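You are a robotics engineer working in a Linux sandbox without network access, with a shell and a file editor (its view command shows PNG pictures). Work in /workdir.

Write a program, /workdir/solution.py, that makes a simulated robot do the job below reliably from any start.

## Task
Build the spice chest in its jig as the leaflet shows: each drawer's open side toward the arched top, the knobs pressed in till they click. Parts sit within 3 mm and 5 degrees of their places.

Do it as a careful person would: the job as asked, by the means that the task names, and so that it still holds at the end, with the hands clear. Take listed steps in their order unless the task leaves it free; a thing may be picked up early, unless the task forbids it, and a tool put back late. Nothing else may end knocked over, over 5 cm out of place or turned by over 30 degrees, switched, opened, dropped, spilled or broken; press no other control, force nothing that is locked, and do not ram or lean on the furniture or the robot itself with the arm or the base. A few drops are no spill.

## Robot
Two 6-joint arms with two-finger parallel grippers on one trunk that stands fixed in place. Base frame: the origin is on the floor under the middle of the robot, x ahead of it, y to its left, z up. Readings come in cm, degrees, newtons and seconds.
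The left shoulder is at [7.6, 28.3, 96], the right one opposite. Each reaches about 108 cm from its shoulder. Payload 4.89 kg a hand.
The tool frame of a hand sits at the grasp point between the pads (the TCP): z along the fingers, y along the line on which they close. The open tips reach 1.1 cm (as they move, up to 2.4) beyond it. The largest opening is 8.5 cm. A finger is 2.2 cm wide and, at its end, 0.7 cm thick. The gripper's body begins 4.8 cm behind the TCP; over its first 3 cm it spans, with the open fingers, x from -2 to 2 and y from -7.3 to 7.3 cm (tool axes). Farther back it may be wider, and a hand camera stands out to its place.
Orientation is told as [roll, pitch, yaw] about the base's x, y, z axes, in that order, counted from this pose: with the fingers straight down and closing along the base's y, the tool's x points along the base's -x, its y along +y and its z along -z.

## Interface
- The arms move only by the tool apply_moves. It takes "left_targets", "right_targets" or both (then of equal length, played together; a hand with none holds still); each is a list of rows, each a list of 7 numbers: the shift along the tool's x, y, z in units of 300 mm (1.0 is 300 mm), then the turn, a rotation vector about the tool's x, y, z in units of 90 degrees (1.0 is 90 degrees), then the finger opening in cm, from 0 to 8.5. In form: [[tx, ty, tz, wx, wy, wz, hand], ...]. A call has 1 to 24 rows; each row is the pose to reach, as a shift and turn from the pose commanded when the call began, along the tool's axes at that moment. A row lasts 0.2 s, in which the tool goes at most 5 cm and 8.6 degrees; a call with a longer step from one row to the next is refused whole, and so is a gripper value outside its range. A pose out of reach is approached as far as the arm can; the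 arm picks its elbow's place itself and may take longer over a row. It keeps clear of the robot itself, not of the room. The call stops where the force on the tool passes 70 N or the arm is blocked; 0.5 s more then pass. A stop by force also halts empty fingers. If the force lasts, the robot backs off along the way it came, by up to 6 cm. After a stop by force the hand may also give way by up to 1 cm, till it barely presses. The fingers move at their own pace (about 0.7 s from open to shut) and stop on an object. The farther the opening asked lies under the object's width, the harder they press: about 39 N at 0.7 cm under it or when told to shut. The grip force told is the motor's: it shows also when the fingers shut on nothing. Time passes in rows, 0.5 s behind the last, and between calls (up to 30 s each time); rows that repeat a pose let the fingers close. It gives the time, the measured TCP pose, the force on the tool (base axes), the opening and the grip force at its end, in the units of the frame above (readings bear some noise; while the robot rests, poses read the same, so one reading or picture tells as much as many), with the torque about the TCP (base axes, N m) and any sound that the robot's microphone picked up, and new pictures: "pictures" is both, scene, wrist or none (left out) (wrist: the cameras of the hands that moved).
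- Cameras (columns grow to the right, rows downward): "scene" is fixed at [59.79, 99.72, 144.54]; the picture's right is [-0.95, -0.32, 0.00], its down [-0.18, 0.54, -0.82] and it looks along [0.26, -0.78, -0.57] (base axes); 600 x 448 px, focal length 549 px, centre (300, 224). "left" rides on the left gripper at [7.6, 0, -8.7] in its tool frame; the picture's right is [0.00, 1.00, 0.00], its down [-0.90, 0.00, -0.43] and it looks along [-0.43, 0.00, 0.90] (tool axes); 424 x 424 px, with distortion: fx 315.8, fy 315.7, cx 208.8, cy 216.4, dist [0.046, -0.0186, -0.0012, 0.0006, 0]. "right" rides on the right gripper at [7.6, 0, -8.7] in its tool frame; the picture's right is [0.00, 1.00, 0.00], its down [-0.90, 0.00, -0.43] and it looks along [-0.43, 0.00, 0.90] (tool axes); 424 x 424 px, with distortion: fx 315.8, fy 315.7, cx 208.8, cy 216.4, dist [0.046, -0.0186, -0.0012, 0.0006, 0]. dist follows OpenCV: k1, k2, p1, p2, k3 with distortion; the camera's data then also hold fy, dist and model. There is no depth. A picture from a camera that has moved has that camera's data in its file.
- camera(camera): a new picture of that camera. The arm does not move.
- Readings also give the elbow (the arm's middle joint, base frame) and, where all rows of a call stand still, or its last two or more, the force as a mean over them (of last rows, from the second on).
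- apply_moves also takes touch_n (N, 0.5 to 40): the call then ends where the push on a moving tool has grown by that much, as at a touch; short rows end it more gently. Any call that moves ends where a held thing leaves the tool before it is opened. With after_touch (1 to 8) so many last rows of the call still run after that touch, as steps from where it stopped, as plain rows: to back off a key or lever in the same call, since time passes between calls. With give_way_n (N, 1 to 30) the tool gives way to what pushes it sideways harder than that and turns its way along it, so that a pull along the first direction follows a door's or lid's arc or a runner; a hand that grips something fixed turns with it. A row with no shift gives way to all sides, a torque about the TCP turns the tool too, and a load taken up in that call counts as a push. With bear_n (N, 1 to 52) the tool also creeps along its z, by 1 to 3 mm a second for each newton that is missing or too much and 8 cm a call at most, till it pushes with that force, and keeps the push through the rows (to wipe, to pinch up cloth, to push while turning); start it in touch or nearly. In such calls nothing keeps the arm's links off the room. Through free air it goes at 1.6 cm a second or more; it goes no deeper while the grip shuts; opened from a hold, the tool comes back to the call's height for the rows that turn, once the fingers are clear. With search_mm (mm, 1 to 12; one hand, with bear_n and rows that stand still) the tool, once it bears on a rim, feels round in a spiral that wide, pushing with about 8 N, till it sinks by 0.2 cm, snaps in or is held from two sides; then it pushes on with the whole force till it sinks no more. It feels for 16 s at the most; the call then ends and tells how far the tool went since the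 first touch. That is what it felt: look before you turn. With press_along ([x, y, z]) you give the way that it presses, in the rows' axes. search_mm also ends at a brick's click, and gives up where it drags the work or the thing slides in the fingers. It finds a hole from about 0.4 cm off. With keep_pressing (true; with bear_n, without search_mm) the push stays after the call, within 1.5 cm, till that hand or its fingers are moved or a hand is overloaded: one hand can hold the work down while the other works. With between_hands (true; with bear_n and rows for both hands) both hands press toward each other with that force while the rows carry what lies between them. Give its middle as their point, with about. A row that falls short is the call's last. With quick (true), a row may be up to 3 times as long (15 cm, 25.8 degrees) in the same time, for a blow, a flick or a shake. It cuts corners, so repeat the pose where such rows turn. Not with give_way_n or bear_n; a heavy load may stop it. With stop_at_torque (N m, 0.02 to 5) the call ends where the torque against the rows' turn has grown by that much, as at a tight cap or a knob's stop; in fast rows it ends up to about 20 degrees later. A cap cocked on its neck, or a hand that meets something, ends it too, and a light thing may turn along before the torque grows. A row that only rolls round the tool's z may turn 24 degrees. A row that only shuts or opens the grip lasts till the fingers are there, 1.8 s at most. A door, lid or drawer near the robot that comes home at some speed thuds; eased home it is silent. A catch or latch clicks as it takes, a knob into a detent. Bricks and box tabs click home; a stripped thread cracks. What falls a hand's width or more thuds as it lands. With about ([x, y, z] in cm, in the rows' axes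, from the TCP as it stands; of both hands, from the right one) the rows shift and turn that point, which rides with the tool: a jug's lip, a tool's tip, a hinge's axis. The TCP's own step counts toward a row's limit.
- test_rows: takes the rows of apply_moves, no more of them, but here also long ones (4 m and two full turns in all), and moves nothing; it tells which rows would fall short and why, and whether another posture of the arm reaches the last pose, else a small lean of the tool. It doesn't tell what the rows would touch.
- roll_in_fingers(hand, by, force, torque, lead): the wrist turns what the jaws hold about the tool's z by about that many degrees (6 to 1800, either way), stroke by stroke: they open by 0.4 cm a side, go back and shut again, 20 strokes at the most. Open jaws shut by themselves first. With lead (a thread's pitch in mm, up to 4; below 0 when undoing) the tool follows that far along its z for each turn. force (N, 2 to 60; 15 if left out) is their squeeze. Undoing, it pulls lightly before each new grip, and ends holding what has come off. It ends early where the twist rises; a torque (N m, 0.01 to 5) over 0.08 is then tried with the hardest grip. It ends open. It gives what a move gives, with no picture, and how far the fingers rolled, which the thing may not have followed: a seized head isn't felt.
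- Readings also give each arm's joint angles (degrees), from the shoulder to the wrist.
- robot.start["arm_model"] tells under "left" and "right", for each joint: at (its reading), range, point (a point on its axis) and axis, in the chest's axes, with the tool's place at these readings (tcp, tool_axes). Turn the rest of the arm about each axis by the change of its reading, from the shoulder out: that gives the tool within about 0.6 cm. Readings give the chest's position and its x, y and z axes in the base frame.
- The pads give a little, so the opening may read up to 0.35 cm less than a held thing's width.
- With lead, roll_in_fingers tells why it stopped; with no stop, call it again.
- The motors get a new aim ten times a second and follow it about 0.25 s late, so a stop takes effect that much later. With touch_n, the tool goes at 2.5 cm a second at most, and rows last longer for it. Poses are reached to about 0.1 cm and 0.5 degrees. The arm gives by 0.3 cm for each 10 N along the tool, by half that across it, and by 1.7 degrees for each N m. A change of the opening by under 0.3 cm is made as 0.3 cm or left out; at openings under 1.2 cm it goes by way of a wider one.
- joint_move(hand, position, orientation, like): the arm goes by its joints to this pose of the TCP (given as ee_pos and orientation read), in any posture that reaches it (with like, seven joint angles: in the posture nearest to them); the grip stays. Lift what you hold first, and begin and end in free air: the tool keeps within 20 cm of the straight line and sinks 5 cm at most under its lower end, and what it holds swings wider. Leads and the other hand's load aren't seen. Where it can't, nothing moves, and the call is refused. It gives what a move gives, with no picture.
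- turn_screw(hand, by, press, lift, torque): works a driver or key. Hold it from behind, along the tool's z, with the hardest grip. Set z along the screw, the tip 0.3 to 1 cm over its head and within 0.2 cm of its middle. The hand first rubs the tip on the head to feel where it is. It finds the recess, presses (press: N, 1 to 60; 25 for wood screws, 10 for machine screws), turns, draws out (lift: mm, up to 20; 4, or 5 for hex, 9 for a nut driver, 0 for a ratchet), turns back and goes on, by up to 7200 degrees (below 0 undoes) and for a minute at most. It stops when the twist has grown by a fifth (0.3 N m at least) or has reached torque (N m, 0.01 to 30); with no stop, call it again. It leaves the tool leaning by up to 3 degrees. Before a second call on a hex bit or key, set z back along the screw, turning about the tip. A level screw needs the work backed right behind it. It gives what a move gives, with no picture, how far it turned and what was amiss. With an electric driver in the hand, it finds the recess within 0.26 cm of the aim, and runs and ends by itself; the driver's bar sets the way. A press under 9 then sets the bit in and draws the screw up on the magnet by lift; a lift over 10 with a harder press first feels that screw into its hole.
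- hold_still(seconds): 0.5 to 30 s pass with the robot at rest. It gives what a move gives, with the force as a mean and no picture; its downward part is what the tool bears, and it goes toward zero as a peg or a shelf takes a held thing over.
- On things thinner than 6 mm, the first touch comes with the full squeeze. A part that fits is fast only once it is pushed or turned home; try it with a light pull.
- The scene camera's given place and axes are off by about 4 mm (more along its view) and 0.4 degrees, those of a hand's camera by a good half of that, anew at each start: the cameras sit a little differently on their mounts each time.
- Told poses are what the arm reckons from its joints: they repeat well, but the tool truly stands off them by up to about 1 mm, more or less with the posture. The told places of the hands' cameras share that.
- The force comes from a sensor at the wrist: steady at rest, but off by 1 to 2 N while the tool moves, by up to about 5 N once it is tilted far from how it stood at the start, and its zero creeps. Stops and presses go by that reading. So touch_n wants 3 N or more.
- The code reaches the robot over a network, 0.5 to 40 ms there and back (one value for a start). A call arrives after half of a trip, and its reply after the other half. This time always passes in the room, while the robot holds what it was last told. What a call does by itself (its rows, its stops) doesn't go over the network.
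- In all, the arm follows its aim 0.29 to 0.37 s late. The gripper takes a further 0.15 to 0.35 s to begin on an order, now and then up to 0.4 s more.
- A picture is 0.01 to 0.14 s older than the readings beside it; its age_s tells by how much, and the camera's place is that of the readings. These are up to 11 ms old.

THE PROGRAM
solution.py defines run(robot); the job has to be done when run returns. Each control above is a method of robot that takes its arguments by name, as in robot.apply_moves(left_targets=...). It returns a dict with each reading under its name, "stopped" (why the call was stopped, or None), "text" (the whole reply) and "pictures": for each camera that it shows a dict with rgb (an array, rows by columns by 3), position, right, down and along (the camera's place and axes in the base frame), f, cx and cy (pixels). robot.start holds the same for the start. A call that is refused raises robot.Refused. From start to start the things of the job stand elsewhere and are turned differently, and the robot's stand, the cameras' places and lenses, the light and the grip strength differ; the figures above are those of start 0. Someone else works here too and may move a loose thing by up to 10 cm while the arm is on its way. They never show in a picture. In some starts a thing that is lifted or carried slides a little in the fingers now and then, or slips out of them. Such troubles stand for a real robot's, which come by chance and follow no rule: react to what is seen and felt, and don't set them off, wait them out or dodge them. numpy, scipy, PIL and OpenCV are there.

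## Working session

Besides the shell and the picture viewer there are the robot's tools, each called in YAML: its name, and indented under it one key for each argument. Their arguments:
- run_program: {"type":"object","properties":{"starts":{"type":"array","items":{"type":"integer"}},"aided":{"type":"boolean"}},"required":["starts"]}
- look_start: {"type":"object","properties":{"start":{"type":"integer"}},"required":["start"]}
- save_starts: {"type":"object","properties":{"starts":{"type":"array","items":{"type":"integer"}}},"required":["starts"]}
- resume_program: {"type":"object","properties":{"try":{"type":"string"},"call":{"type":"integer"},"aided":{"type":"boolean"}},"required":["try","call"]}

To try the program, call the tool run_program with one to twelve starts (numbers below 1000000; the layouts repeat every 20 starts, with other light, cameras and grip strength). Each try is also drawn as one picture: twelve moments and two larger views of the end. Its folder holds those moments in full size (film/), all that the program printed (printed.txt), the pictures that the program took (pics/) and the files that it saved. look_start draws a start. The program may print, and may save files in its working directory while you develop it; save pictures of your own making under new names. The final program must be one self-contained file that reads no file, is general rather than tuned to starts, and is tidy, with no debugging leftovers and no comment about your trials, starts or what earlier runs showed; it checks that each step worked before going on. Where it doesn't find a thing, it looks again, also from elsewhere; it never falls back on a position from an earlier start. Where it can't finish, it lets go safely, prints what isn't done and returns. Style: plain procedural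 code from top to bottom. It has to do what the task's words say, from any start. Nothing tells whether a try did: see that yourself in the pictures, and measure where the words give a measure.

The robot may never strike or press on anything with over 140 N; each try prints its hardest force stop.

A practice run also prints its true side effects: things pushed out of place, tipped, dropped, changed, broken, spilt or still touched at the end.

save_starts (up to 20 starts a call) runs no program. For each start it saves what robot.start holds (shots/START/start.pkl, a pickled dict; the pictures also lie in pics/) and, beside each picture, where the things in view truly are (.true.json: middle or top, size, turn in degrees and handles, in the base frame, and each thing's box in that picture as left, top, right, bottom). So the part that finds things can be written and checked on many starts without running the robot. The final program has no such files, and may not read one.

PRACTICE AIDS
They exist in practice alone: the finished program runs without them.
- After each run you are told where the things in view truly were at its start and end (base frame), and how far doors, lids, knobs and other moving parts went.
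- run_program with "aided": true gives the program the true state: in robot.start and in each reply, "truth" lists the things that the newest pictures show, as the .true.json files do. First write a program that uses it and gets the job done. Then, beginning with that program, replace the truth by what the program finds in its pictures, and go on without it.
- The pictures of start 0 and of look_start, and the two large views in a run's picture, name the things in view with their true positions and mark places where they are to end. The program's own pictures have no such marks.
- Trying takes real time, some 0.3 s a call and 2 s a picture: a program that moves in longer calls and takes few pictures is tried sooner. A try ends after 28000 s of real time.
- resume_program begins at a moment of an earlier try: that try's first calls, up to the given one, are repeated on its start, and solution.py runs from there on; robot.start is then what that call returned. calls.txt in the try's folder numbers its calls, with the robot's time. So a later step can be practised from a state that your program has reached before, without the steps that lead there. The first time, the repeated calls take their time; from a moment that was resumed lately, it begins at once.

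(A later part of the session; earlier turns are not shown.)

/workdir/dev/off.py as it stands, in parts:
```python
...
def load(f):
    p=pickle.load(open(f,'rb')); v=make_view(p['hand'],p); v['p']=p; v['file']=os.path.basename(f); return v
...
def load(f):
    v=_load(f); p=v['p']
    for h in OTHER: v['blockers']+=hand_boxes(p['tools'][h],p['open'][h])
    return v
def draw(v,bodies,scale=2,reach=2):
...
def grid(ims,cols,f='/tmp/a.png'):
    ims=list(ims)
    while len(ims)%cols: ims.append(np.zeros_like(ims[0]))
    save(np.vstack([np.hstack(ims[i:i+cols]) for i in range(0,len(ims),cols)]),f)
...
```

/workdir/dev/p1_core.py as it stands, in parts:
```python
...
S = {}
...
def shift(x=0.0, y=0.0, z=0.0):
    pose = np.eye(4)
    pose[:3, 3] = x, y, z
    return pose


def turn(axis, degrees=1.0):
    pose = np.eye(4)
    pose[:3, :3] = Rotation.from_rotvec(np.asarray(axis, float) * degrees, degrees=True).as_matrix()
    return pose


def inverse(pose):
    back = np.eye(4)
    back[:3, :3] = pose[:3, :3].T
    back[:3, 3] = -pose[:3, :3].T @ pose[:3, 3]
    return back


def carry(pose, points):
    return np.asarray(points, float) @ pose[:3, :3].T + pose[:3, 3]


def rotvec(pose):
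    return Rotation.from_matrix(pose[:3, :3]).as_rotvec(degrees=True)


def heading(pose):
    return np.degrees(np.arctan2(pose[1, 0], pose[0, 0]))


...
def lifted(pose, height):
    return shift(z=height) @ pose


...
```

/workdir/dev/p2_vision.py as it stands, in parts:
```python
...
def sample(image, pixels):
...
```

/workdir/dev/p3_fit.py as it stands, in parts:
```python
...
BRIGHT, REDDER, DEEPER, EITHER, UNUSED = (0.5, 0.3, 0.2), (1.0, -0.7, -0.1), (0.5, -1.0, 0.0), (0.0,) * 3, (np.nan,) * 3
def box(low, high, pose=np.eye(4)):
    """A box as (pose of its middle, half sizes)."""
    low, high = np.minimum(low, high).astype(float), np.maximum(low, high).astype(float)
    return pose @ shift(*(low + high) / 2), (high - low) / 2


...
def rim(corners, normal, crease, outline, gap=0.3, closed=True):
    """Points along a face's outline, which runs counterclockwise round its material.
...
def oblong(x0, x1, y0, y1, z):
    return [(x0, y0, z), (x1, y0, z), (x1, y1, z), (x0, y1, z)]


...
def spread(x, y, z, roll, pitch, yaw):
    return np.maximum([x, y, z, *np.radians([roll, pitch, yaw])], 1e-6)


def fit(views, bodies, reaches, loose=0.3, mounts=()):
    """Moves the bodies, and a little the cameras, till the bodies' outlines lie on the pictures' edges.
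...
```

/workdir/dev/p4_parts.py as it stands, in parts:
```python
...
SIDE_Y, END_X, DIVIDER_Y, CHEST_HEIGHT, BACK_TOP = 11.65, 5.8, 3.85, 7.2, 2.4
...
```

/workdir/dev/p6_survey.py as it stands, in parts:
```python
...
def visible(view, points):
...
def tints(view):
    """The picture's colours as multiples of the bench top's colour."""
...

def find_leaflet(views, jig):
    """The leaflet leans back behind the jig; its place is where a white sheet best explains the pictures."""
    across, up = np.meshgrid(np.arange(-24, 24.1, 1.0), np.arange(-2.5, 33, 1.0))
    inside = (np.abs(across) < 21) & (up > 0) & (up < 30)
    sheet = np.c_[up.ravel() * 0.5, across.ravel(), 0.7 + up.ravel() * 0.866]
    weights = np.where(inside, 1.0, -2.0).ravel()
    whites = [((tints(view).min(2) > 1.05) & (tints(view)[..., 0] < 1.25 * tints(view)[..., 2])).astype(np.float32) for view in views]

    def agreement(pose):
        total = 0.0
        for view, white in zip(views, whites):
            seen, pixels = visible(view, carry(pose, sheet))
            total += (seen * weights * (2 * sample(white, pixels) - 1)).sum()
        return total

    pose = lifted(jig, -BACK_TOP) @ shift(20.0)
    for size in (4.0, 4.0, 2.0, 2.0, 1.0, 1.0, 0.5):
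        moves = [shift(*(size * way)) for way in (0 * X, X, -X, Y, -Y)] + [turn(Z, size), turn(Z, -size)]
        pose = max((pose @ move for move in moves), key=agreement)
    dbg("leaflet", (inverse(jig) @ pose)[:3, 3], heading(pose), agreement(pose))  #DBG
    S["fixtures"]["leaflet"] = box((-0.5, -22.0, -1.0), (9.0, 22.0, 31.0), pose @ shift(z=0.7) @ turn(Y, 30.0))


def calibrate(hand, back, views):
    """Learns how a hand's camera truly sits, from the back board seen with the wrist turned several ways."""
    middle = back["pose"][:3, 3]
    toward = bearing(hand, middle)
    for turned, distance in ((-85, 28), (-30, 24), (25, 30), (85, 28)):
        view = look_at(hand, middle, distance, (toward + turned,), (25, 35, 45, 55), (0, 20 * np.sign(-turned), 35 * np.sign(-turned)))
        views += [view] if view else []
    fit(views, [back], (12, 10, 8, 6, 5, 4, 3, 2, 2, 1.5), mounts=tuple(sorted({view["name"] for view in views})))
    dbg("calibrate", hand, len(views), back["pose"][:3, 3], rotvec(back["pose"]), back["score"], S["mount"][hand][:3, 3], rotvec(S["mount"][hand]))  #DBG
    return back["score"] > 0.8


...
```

```bash
cd /workdir; cat dev/dbg.py dev/off.py dev/ex5.py
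```

```text
import pickle, time
np.set_printoptions(precision=2,suppress=True,linewidth=200)
_n=[0]
def dbg(*a):
    def f(x):
        if isinstance(x,(float,np.floating)): return f'{x:.2f}'
        if isinstance(x,(list,tuple)): return '('+' '.join(map(f,x))+')'
        return str(x)
    print(f"{S['reading']['time']:.0f}s p{_n[0]}",*map(f,a),flush=True)
def keep(view,picture):
    _n[0]+=1
    p=dict(picture); p['hand']=view['name']; p['tools']={k:tool_pose(k) for k in OTHER}; p['open']={k:opening(k) for k in OTHER}
    p['mount']=dict(S['mount']); p['things']=[(t['kind'],t['pose']) for t in S['things']]; p['back']=S['back']['pose'] if 'back' in S else None
    pickle.dump(p,open(f'v{_n[0]:03d}.pkl','wb')); view['n']=_n[0]
def checkpoint(name):
    pickle.dump({k:v for k,v in S.items() if k not in('robot','reading')},open(f'state_{name}.pkl','wb'))
    dbg('CHECKPOINT',name)
def restore(robot,f):
    S.update(pickle.load(open(f,'rb'))); S['robot']=robot; S['reading']=robot.start
import pickle,glob,sys,os
exec(open('/workdir/dev/p1_core.py').read()); exec(open('/workdir/dev/p2_vision.py').read())
np.set_printoptions(precision=3,suppress=True,linewidth=160)
S['mount']={k:np.eye(4) for k in('left','right','scene')}
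def load(f):
    p=pickle.load(open(f,'rb')); v=make_view(p['hand'],p); v['p']=p; v['file']=os.path.basename(f); return v
def ortho(v,frame,w,h,res):
    xs=np.arange(w,-w,-res); ys=np.arange(h,-h,-res)
    P=np.stack([*np.meshgrid(xs,ys,indexing='ij'),np.zeros((len(xs),len(ys)))],-1)
    return sample(v['rgb'],project(v,carry(frame,P)))
def save(im,f='/tmp/a.png'): cv2.imwrite(f,np.clip(im,0,255).astype(np.uint8)[:,:,::-1])
exec(open('/workdir/dev/p3_fit.py').read())
_load=load
def load(f):
    v=_load(f); p=v['p']
    for h in OTHER: v['blockers']+=hand_boxes(p['tools'][h],p['open'][h])
    return v
def draw(v,bodies,scale=2,reach=2):
    im=cv2.resize(v['rgb'],None,fx=scale,fy=scale,interpolation=cv2.INTER_CUBIC)
    for b in bodies:
        if not len(b['edges']): continue
        idx,t,a,w=find_edges(v,b,[o for o in bodies if o is not b],reach)
        if not len(idx): continue
        px=project(v,carry(b['pose'],b['edges'][idx,:3])); m=np.abs(((t-px)*a).sum(1))
        for q,mm,ww in zip(px,m,w):
            cv2.circle(im,tuple(np.round(((q+.5)*scale-.5)*16).astype(int)),16,(0,255,0) if mm<.8 and ww>.1 else (0,0,255),-1,cv2.LINE_AA,4)
    return im[::-1,::-1] if v['name']!='scene' else im
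def grid(ims,cols,f='/tmp/a.png'):
    ims=list(ims)
    while len(ims)%cols: ims.append(np.zeros_like(ims[0]))
    save(np.vstack([np.hstack(ims[i:i+cols]) for i in range(0,len(ims),cols)]),f)
def edge_stats(views,body,others,groups,reach=2):
    """mean outward offset (cm) of the found edges for each group of outline rows"""
    acc={}
    for v in views:
        idx,t,a,w=find_edges(v,body,others,reach)
        if not len(idx): continue
        P=carry(body['pose'],body['edges'][idx,:3]); px=project(v,P)
        inn=np.cross(body['edges'][idx,6:9],body['edges'][idx,3:6])@body['pose'][:3,:3].T
        g=((project(v,P+0.01*inn)-px)*a).sum(1)*100
        m=((t-px)*a).sum(1)
        for i,mm,gg,ww in zip(idx,m,g,w):
            if ww>.3: acc.setdefault(groups[i],[]).append((mm,gg))
    out={}
    for k,l in acc.items():
        l=np.array(l); out[k]=(-np.median(l[:,0]/l[:,1]),len(l),np.std(l[:,0]))
    return out
def dimfit(views,bodies,reaches,mounts,loose=0.3,intr=False,gs=0.2):
    """like fit, with a free outward offset per edge group (body['groups']), optional height offset ('hgroups') and lens"""
    keys=sorted({g for b in bodies for g in b['groups'] if g}|{g for b in bodies for g in b.get('hgroups',[]) if g})
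    tot=np.zeros(len(keys))
    blocks=[(b,'pose',b['pose'],b['spread']) for b in bodies]+[(v,'nudge',np.eye(4),loose*spread(.1,.1,.1,.15,.15,.15)) for v in views]+[(S['mount'],n,np.eye(4),spread(.25,.25,.3,.3,.3,.3)) for n in mounts]
    nb=6*len(blocks); N=nb+len(keys)+4*len(mounts); it=np.zeros(4*len(mounts))
    for b in bodies:
        G=np.zeros((len(b['edges']),3,len(keys)))
        for i,g in enumerate(b['groups']):
            if g: G[i,:,keys.index(g)]+=np.cross(b['edges'][i,3:6],b['edges'][i,6:9])
        for i,g in enumerate(b.get('hgroups',[])):
            if g: G[i,:,keys.index(g)]+=b['edges'][i,6:9]
        b['G']=G
    for reach in reaches:
        found=[(v,b,find_edges(view,body,[o for o in bodies if o is not body],reach)) for v,view in enumerate(views) for b,body in enumerate(bodies) if len(body['edges'])]
        for _ in range(3):
            w=np.concatenate([b[3]**-2 for b in blocks]+[np.full(len(keys),gs**-2.)]+[np.array([3,3,3,.03])**-2.*(1 if intr else 1e8)]*len(mounts))
            M=np.diag(w); pull=-w*np.concatenate([untwist(inverse(f)@o[k]) for o,k,f,_ in blocks]+[tot,it]); ms=[]
            for v,b,(index,targets,across,weight) in found:
                if not len(index): continue
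                view,body=views[v],bodies[b]
                rel=inverse(camera_pose(view))@body['pose']; own=body['edges'][index,:3]; local=carry(rel,own); px=to_pixels(view,local)
                miss=((targets-px)*across).sum(1)
                g=np.stack([((to_pixels(view,local+1e-3*e)-px)*across).sum(1)*1e3 for e in np.eye(3)],1); t=g@rel[:3,:3]
                J=np.zeros((len(index),N)); bc=-np.c_[g,np.cross(local,g)]
                J[:,6*b:6*b+6]=np.c_[t,np.cross(own,t)]; k=len(bodies)+v; J[:,6*k:6*k+6]=bc
                if view['name'] in mounts:
                    m=mounts.index(view['name']); k=len(bodies)+len(views)+m; J[:,6*k:6*k+6]=bc
                    xy=local[:,:2]/local[:,2:]; o=nb+len(keys)+4*m
                    J[:,o]=(xy*across).sum(1); J[:,o+1:o+3]=across; J[:,o+3]=316*(xy*across).sum(1)*(xy**2).sum(1)
                J[:,nb:nb+len(keys)]=np.einsum('ni,nik->nk',t,body['G'][index])
                tr=2*weight/(1+(miss/max(.35,.3*reach))**2)**2/max(1,reach/2)**2
                M+=J.T@(J*tr[:,None]); pull+=J.T@(miss*tr); ms.append(miss[weight>.3])
            d=np.linalg.solve(M,pull)
            for (o,k,_,_),s in zip(blocks,d[:nb].reshape(-1,6)): o[k]=o[k]@twist(s)
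            dk=d[nb:nb+len(keys)]; tot+=dk
            for b in bodies: b['edges'][:,:3]+=b['G']@dk
            di=d[nb+len(keys):]; it+=di
            for view in views:
                if view['name'] in mounts:
                    a=di[4*mounts.index(view['name']):][:4]; view['lens']+=np.array([[a[0],0,a[1]],[0,a[0],a[2]],[0,0,0]]); view['dist'][0]+=a[3]
    sd=np.sqrt(np.diag(np.linalg.inv(M))); ms=np.concatenate(ms)
    print('mad px',np.median(np.abs(ms))*1.48,'inl',np.mean(np.abs(ms)<.8),'intr',it,sd[nb+len(keys):])
    print('  '.join(f'{k}:{tot[i]:+.3f}({sd[nb+i]:.3f})' for i,k in enumerate(keys)))
    for m,h in enumerate(mounts):
        k=6*(len(bodies)+len(views)+m); print(h,S['mount'][h][:3,3],rotvec(S['mount'][h]),'sd',sd[k:k+3],np.degrees(sd[k+3:k+6]))
    n=np.array([np.r_[v['nudge'][:3,3],rotvec(v['nudge'])] for v in views]); print('nudge rms',np.sqrt((n**2).mean(0)))
def mount0():
    S['mount']['left']=shift(.191,-.238,.075)@turn(np.array([-.056,.293,-.292])); S['mount']['right']=shift(-.009,.044,.298)@turn(np.array([-.095,.449,-.357]))
def gridlines(im,n):
    im=im.copy()
    for i in range(0,im.shape[0],n): im[i,::6]=255
    for i in range(0,im.shape[1],n): im[::6,i]=255
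    return im
def tri(obs):
    A=np.zeros((3,3)); b=np.zeros(3)
    for v,px in obs:
        d=unit(rays(v,[px])[0]); P=np.eye(3)-np.outer(d,d); A+=P; b+=P@camera_pose(v)[:3,3]
    return np.linalg.solve(A,b)
def startview(s,c):
    st=pickle.load(open(f'/workdir/shots/{s}/start.pkl','rb')); return make_view(c,st['pictures'][c])
exec(open('/workdir/dev/p4_parts.py').read())
def run(robot):
    begin(robot)
    t=time.process_time()
    survey()
    dbg('cpu',time.process_time()-t)
    for b in S['things']: dbg(b['kind'],b['pose'][:3,3],heading(b['pose']))
```

View /workdir/start0/pics/000_scene.png

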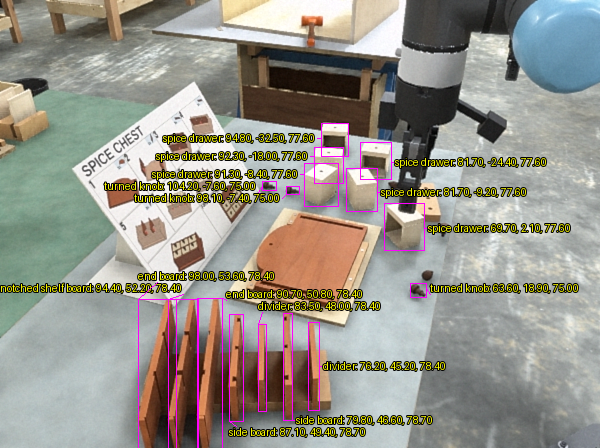

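```bash
cd /workdir; ls runs runs/006_start13 runs/006_start13/pics; cat runs/006_start13/printed.txt; cat shots/13/pics/*scene.true.json | head -c 5000
```

```text
runs:
002_start0
003_start0
004_start0
005_start0
006_start13
006_start14

runs/006_start13:
calls.txt
film
film.png
pics
printed.txt
solution.py
v001.pkl
v002.pkl
v003.pkl
v004.pkl
v005.pkl
v006.pkl
v007.pkl
v008.pkl
v009.pkl
v010.pkl
v011.pkl
v012.pkl
v013.pkl

runs/006_start13/pics:
000_left.json
000_left.png
000_right.json
000_right.png
000_scene.json
000_scene.png
002_left.json
002_left.png
005_left.json
005_left.png
007_left.json
007_left.png
010_left.json
010_left.png
012_left.json
012_left.png
015_left.json
015_left.png
017_left.json
017_left.png
021_right.json
021_right.png
024_right.json
024_right.png
026_right.json
026_right.png
029_right.json
029_right.png
033_left.json
033_left.png
036_left.json
036_left.png
6s p2 survey 0.89 [84.75  6.  ] 0.00 0.74 [88.5  39.75] -8.00
11s p3 leaflet [22.   4.  -2.4] -2.04 1684.59
25s p7 calibrate left 6 [84.85  6.   76.47] [-0.01 -0.01 -0.05] 0.91 [-0.02  0.02  0.27] [-0.05  0.05 -0.05]
44s p11 calibrate right 10 [84.89  6.05 76.66] [-0.01 -0.   -0.04] 0.91 [-0.11 -0.06 -0.42] [-0.07 -0.07 -0.25]
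58s p13 facing side ((0.67 423.00) (0.87 531.00))
58s p13 facing side ((0.91 515.00) (0.73 377.00))
58s p13 facing end ((0.79 529.00) (0.98 473.00))
58s p13 facing end ((0.81 660.00) (0.81 512.00))
58s p13 boards [0.74 0.87 0.85 0.91 0.98 0.86 0.81]
58s p13 cpu 3.46
58s p13 divider [76.94 41.46 82.19] 80.97
58s p13 side [80.8  40.85 82.91] -98.93
58s p13 divider [84.67 40.25 82.21] 81.01
58s p13 side [88.54 39.64 82.89] 81.08
58s p13 end [92.4  39.04 82.23] -99.00
58s p13 shelf [96.26 38.43 82.22] 80.98
58s p13 end [100.09  37.83  82.24] 81.03
{"time_s": 0.0, "things": [{"name": "divider", "centre": [77.1, 41.4, 78.4], "size": [11.1, 0.8, 7.2], "yaw": -99.0, "tilt": 0, "foot_top_z": [74.8, 82.0], "box": [141, 381, 189, 420]}, {"name": "side board", "centre": [80.9, 40.8, 78.7], "size": [14.2, 1.0, 7.9], "yaw": -99.0, "tilt": 0, "foot_top_z": [74.8, 82.7], "box": [123, 363, 180, 408]}, {"name": "divider", "centre": [84.8, 40.2, 78.4], "size": [11.1, 0.8, 7.2], "yaw": 81.0, "tilt": 0, "foot_top_z": [74.8, 82.0], "box": [124, 349, 170, 385]}, {"name": "side board", "centre": [88.6, 39.6, 78.7], "size": [14.2, 1.0, 7.9], "yaw": 81.0, "tilt": 0, "foot_top_z": [74.8, 82.7], "box": [107, 329, 160, 375]}, {"name": "end board", "centre": [92.5, 39.0, 78.4], "size": [23.2, 1.0, 7.2], "yaw": -99.0, "tilt": 0, "foot_top_z": [74.8, 82.0], "box": [77, 306, 164, 371]}, {"name": "notched shelf board", "centre": [96.3, 38.4, 78.4], "size": [23.2, 0.8, 7.2], "yaw": -99.0, "tilt": 0, "foot_top_z": [74.8, 82.0], "box": [71, 280, 184, 352]}, {"name": "end board", "centre": [100.2, 37.8, 78.4], "size": [23.2, 1.0, 7.2], "yaw": 81.0, "tilt": 0, "foot_top_z": [74.8, 82.0], "box": [64, 266, 177, 337]}, {"name": "spice drawer", "centre": [91.8, -20.6, 77.6], "size": [6.8, 4.8, 7.2], "yaw": 155.0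, "tilt": 0, "foot_top_z": [74.0, 81.2], "box": [330, 161, 359, 203]}, {"name": "spice drawer", "centre": [95.7, -28.9, 77.6], "size": [6.8, 4.8, 7.2], "yaw": 179.0, "tilt": 0, "foot_top_z": [74.0, 81.2], "box": [338, 136, 372, 177]}, {"name": "spice drawer", "centre": [87.4, -33.0, 77.6], "size": [6.8, 4.8, 7.2], "yaw": 91.0, "tilt": 0, "foot_top_z": [74.0, 81.2], "box": [372, 145, 407, 187]}, {"name": "spice drawer", "centre": [104.9, -31.6, 77.6], "size": [6.8, 4.8, 7.2], "yaw": -121.0, "tilt": 0, "foot_top_z": [74.0, 81.2], "box": [322, 116, 352, 151]}, {"name": "spice drawer", "centre": [73.9, -42.7, 77.6], "size": [6.8, 4.8, 7.2], "yaw": 64.0, "tilt": 0, "foot_top_z": [74.0, 81.2], "box": [435, 156, 475, 194]}, {"name": "spice drawer", "centre": [88.0, -44.7, 77.6], "size": [6.8, 4.8, 7.2], "yaw": -5.0, "tilt": 0, "foot_top_z": [74.0, 81.2], "box": [398, 122, 434, 163]}, {"name": "turned knob", "centre": [68.0, 11.2, 75.0], "size": [2.0, 2.0, 3.2], "yaw": -131.0, "tilt": 90, "foot_top_z": [74.0, 76.0], "box": [313, 328, 328, 337]}, {"name": "turned knob", "centre": [62.7, -11.6, 75.6], "size": [2.0, 2.0, 3.2], "yaw": -107.0, "tilt": 0, "foot_top_z": [74.0, 77.2], "box": [406, 275, 415, 286]}, {"name": "turned knob", "centre": [99.2, -18.2, 75.0], "size": [2.0, 2.0, 3.2], "yaw": 56.0, "tilt": 90, "foot_top_z": [74.0, 76.0], "box": [310, 173, 323, 181]}]}
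```

View /workdir/runs/006_start13/film.png

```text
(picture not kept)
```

```bash
cd /workdir; cat dev/mont.py; cat > /tmp/t.py <<'E'
exec(open('/workdir/dev/off.py').read())
vs=[load(f) for f in sorted(glob.glob('/workdir/runs/006_start13/v*.pkl'))]
grid([v['rgb'][::-1,::-1] for v in vs[:12]],4)
E
python3 /tmp/t.py; ls runs/005_start0 runs/004_start0 | head -120
```

```text
import sys,pickle,numpy as np,cv2
def mont(files,out='/tmp/a.png',scale=2,cols=2,flip=True):
    ims=[]
    for f in files:
        im=pickle.load(open(f,'rb'))['rgb'][:,:,::-1] if f.endswith('pkl') else cv2.imread(f)
        if flip: im=im[::-1,::-1]
        im=cv2.resize(np.ascontiguousarray(im),None,fx=scale,fy=scale,interpolation=cv2.INTER_CUBIC)
        ims.append(im)
    while len(ims)%cols: ims.append(np.zeros_like(ims[0]))
    cv2.imwrite(out,np.vstack([np.hstack(ims[i:i+cols]) for i in range(0,len(ims),cols)]))
if __name__=='__main__':
    mont(sys.argv[4:],sys.argv[1],float(sys.argv[2]),int(sys.argv[3]))
runs/004_start0:
calls.txt
dr00.pkl
dr01.pkl
dr02.pkl
dr03.pkl
dr04.pkl
film
film.png
jl00.pkl
jl01.pkl
jl02.pkl
jl03.pkl
jl05.pkl
jl06.pkl
jl09.pkl
jl10.pkl
jl11.pkl
jl12.pkl
jl13.pkl
jr00.pkl
jr01.pkl
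jr02.pkl
jr03.pkl
jr04.pkl
jr05.pkl
jr06.pkl
pics
printed.txt
rl00.pkl
rl01.pkl
rl02.pkl
rl03.pkl
rl04.pkl
rl05.pkl
rl06.pkl
rl07.pkl
rl08.pkl
rl09.pkl
sc.pkl
solution.py

runs/005_start0:
calls.txt
film
film.png
g_cam.pkl
g_open.pkl
g_side.pkl
g_w0.pkl
g_w1.pkl
g_w2.pkl
g_w3.pkl
g_w5.pkl
g_w7.pkl
g_w8.5.pkl
k0.pkl
k1.pkl
k2.pkl
k3.pkl
k4.pkl
lf0.pkl
lf1.pkl
o_w0.pkl
o_w1.pkl
o_w2.pkl
o_w3.pkl
o_w5.pkl
o_w7.pkl
o_w8.5.pkl
pics
printed.txt
solution.py
```

View /tmp/a.png

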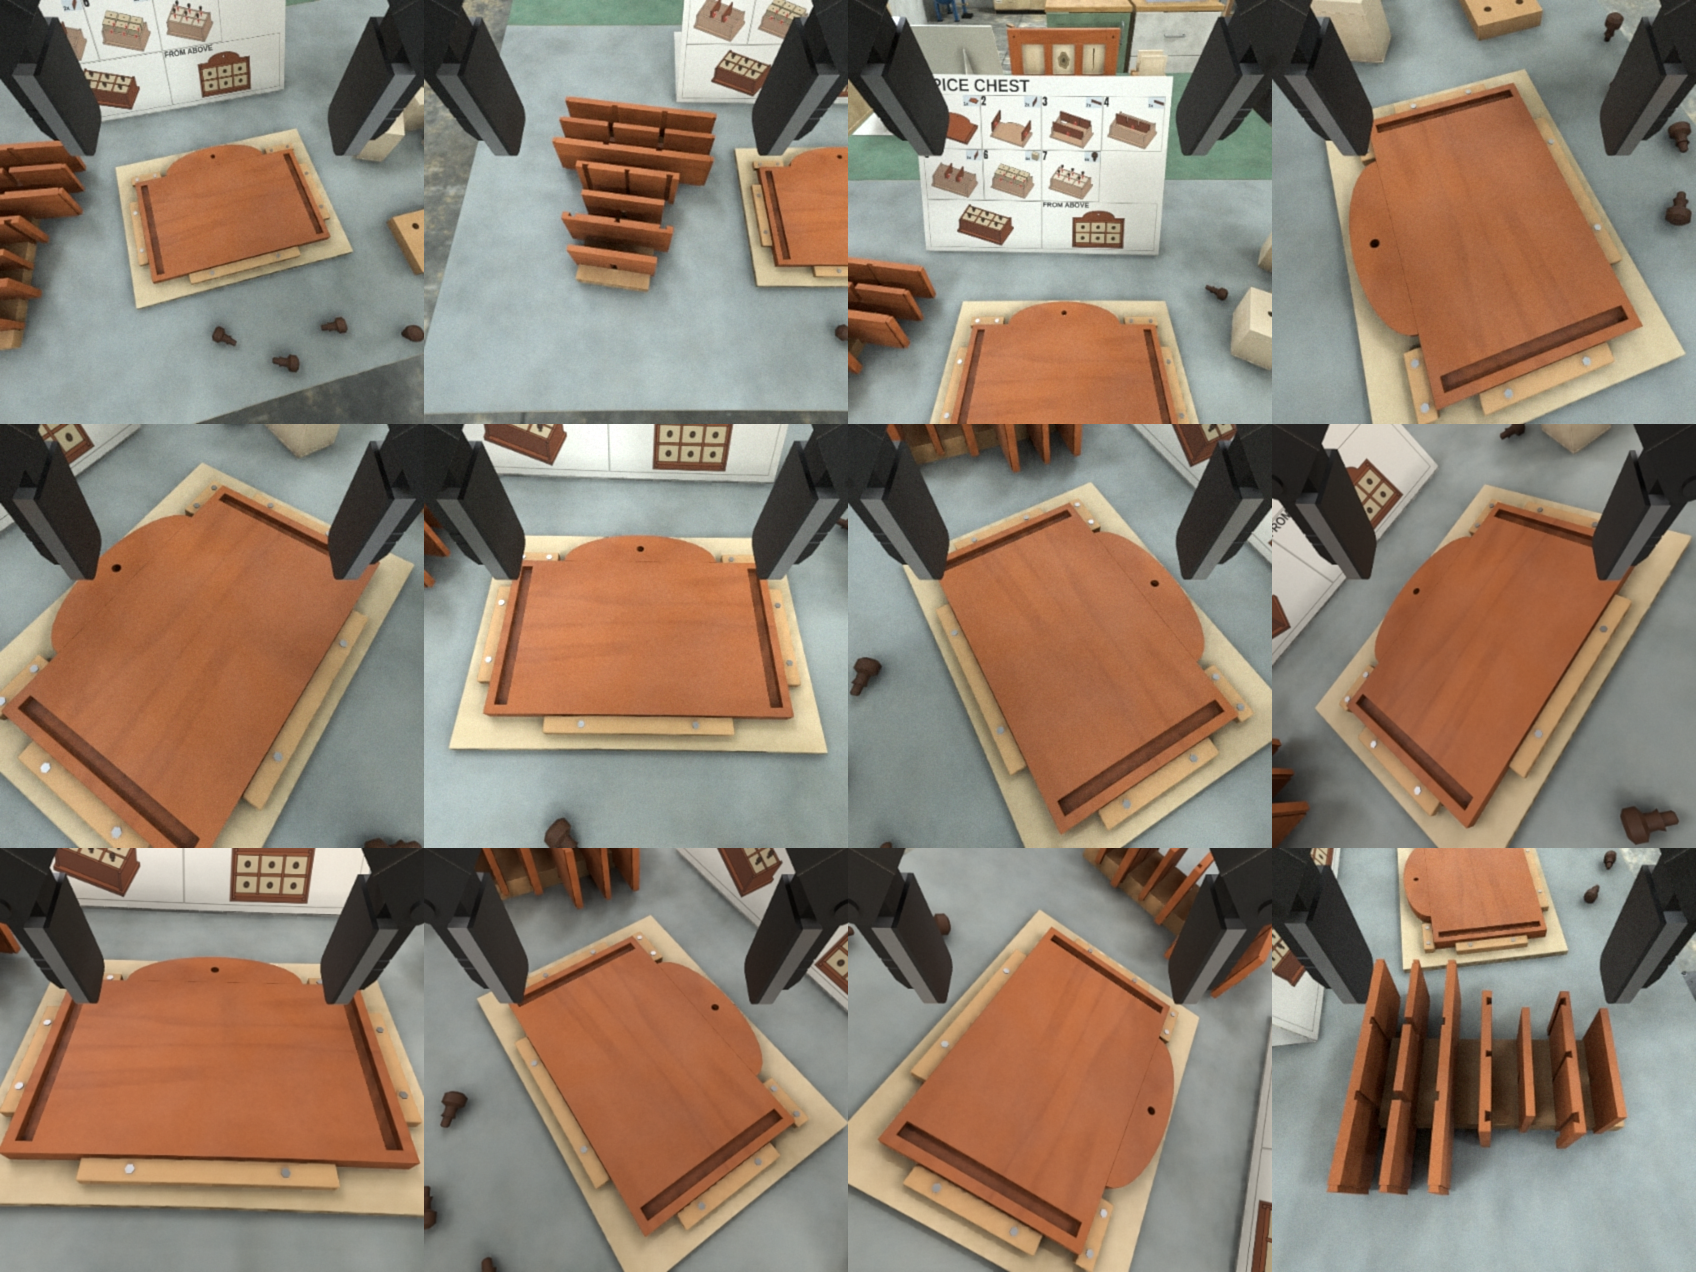

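```bash
cd /workdir; cat > /tmp/t.py <<'E'
exec(open('/workdir/dev/off.py').read()); exec(open('/workdir/dev/p5_plan.py').read()); exec(open('/workdir/dev/p6_survey.py').read())
ims=[]
for s,jy in ((13,6.0),(14,None)):
    vs=[load(f) for f in sorted(glob.glob(f'/workdir/runs/006_start{s}/v*.pkl'))]
    back=vs[-1]['p']['back']; back[2,3]=76.4
    pose=back@shift(20,0,0.7-2.4)
    sheet=rim(oblong(0,29.7,-21,21,0),Z,BRIGHT,BRIGHT,1.0)
    sheet[:,:3]=carry(turn(Y,-60),sheet[:,:3]); sheet[:,3:6]=carry(turn(Y,-60),sheet[:,3:6]); sheet[:,6:9]=carry(turn(Y,-60),sheet[:,6:9])
    b=dict(kind='leaflet',pose=pose,edges=sheet,boxes=[],spread=spread(3,3,1,.1,3,5))
    fit(vs[:3],[b],(16,12,9,6,4,3,2),loose=1)
    print((inverse(back)@b['pose'])[:3,3],rotvec(b['pose']),b['score'],b['seen'])
    ims+=[draw(v,[b],1.3) for v in vs[:3]]
grid(ims,3)
E
python3 /tmp/t.py
```

```text
[21.865  4.13  -1.045] [-0.031 -0.244 -1.754] 0.8814432989690721 194.0
[21.082  0.503 -2.321] [-0.008  1.574  1.062] 0.26519337016574585 181.0
```

View /tmp/a.png

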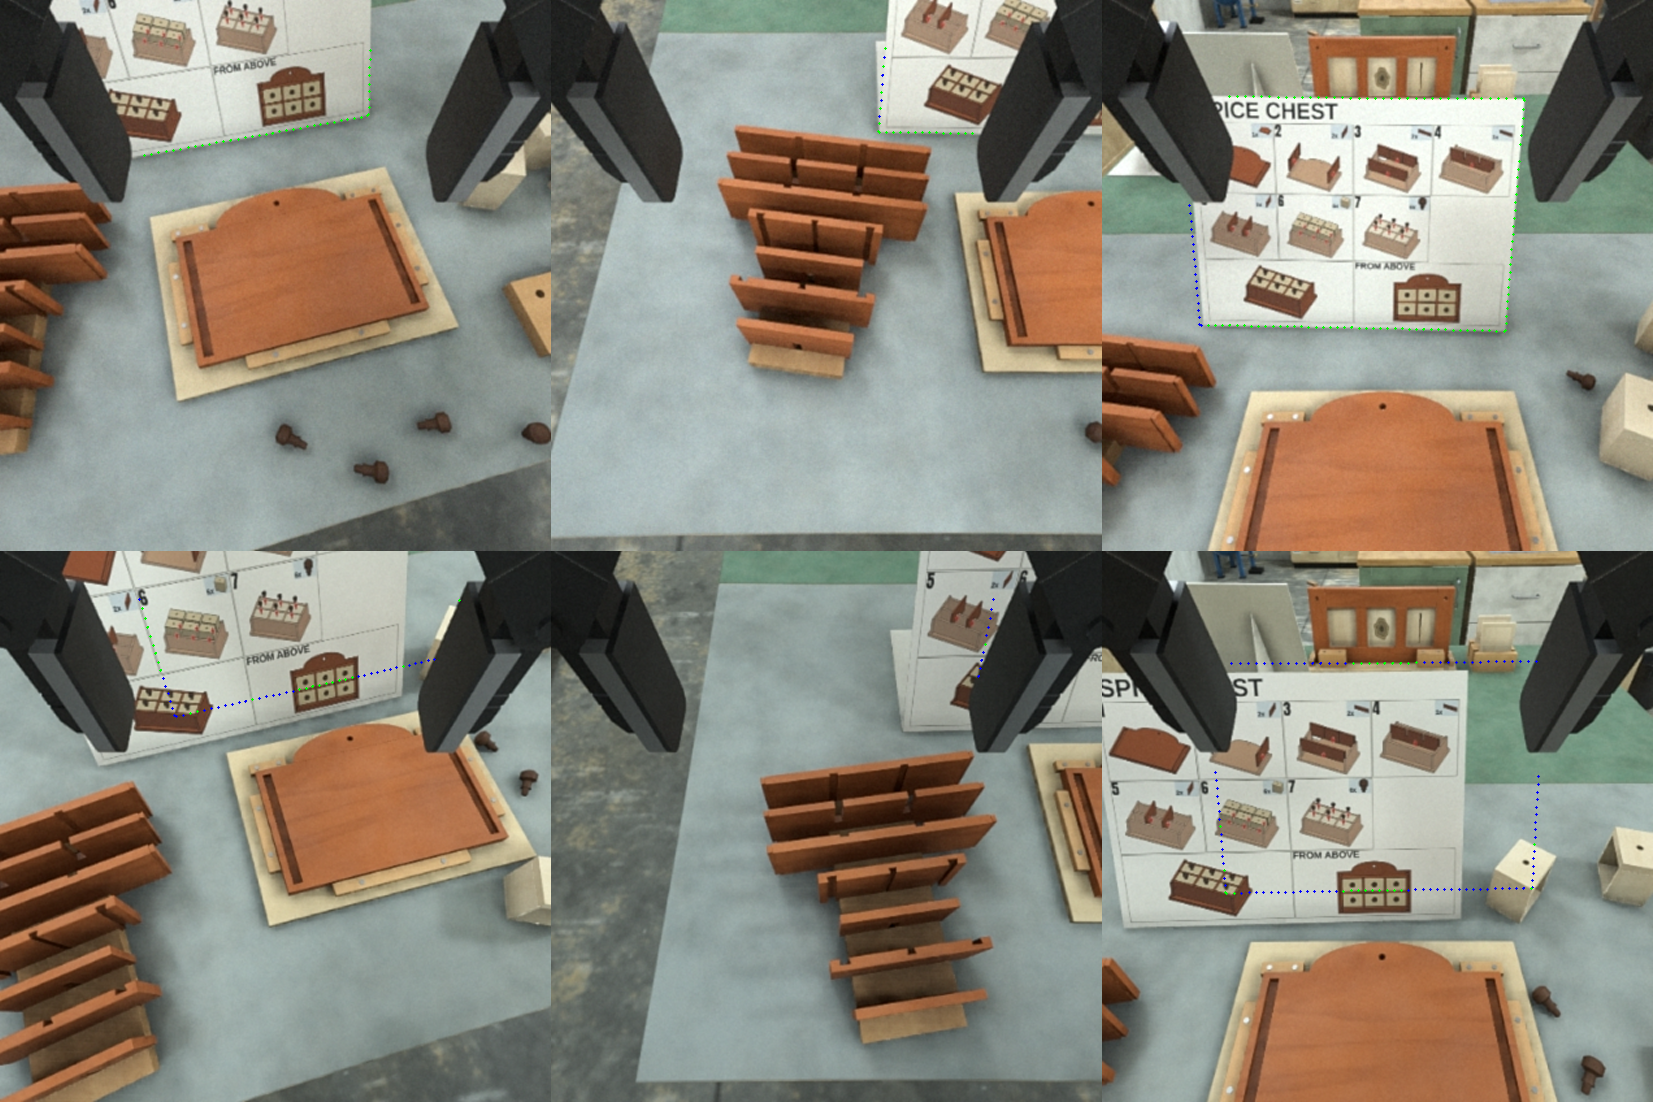

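```bash
cd /workdir/dev; python3 - <<'E'
import re
s=open('p6_survey.py').read()
a=s.index('def find_leaflet'); b=s.index('def calibrate')
s=s[:a]+'''def find_leaflet(views, jig):
    """The leaflet leans back behind the jig; it stands where its outline best parts white from darker."""
    lean = shift(z=1.3) @ turn(Y, -60.0)
    edges = rim(carry(lean, oblong(0, 29.7, -21, 21, 0)), lean[:3, 2], BRIGHT, BRIGHT, 1.0)
    inward = np.cross(edges[::2, 6:9], edges[::2, 3:6])
    ring = np.stack([edges[::2, :3] + 0.9 * inward, edges[::2, :3] - 0.9 * inward])
    poses = np.array([lifted(jig, -BACK_TOP) @ shift(x, y) @ turn(Z, yaw) for x in np.arange(12, 29, 1.2)
                      for y in np.arange(-20, 20.1, 1.5) for yaw in range(-15, 16, 3)])
    points = np.einsum("nij,spj->nspi", poses[:, :3, :3], ring) + poses[:, None, None, :3, 3]
    scores = np.zeros(len(poses))
    for view in views:
        tint = tints(view)
        white = np.clip((tint.min(2) - 1.0) * 8, 0, 1) * (tint[..., 0] < 1.3 * tint[..., 2])
        seen, pixels = visible(view, points)
        shade = sample(white.astype(np.float32), pixels)
        scores += (seen.all(1) * (1.3 * shade[:, 0] - shade[:, 1] - 0.3)).sum(1)
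    sheet = {"pose": poses[np.argmax(scores)], "edges": edges, "boxes": [], "spread": spread(1.5, 1.5, 0.3, 0.1, 0.5, 3.0)}
    fit(views, [sheet], (8, 6, 4, 3, 2), loose=1.0)
    dbg("leaflet", (inverse(jig) @ sheet["pose"])[:3, 3], heading(sheet["pose"]), scores.max(), sheet["score"])  #DBG
    if sheet["score"] < 0.5:
        return False
    S["fixtures"]["leaflet"] = box((-1.6, -21.5, -9.0), (30.2, 21.5, 0.3), sheet["pose"] @ lean)
    S["fixtures"]["stand"] = box((-0.5, -21.5, 0), (24.0, 21.5, 1.5), sheet["pose"])
    S['sheet'] = sheet  #DBG
    return True


'''+s[b:]
open('p6_survey.py','w').write(s)
E
cat > /tmp/t.py <<'E'
exec(open('/workdir/dev/off.py').read()); exec(open('/workdir/dev/p5_plan.py').read()); exec(open('/workdir/dev/p6_survey.py').read())
import time
dbg=print; S['fixtures']={}
ims=[]
for s,jy in ((13,6.0),(14,None)):
    vs=[load(f) for f in sorted(glob.glob(f'/workdir/runs/006_start{s}/v*.pkl'))]
    back=vs[-1]['p']['back']; back[2,3]=76.4
    t=time.process_time(); find_leaflet(vs[:3],back); print(time.process_time()-t)
    ims+=[draw(v,[S['sheet']],1.0) for v in vs[:3]]
grid(ims,3)
E
python3 /tmp/t.py
```

```text
leaflet [21.858  4.146 -2.333] -1.7536915597839626 59.771930403171474 0.8652849740932642
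2.9144435029999998
leaflet [15.082 11.265 -2.618] 1.4684910968828355 44.43050334856734 0.9086021505376344
2.726907846
```

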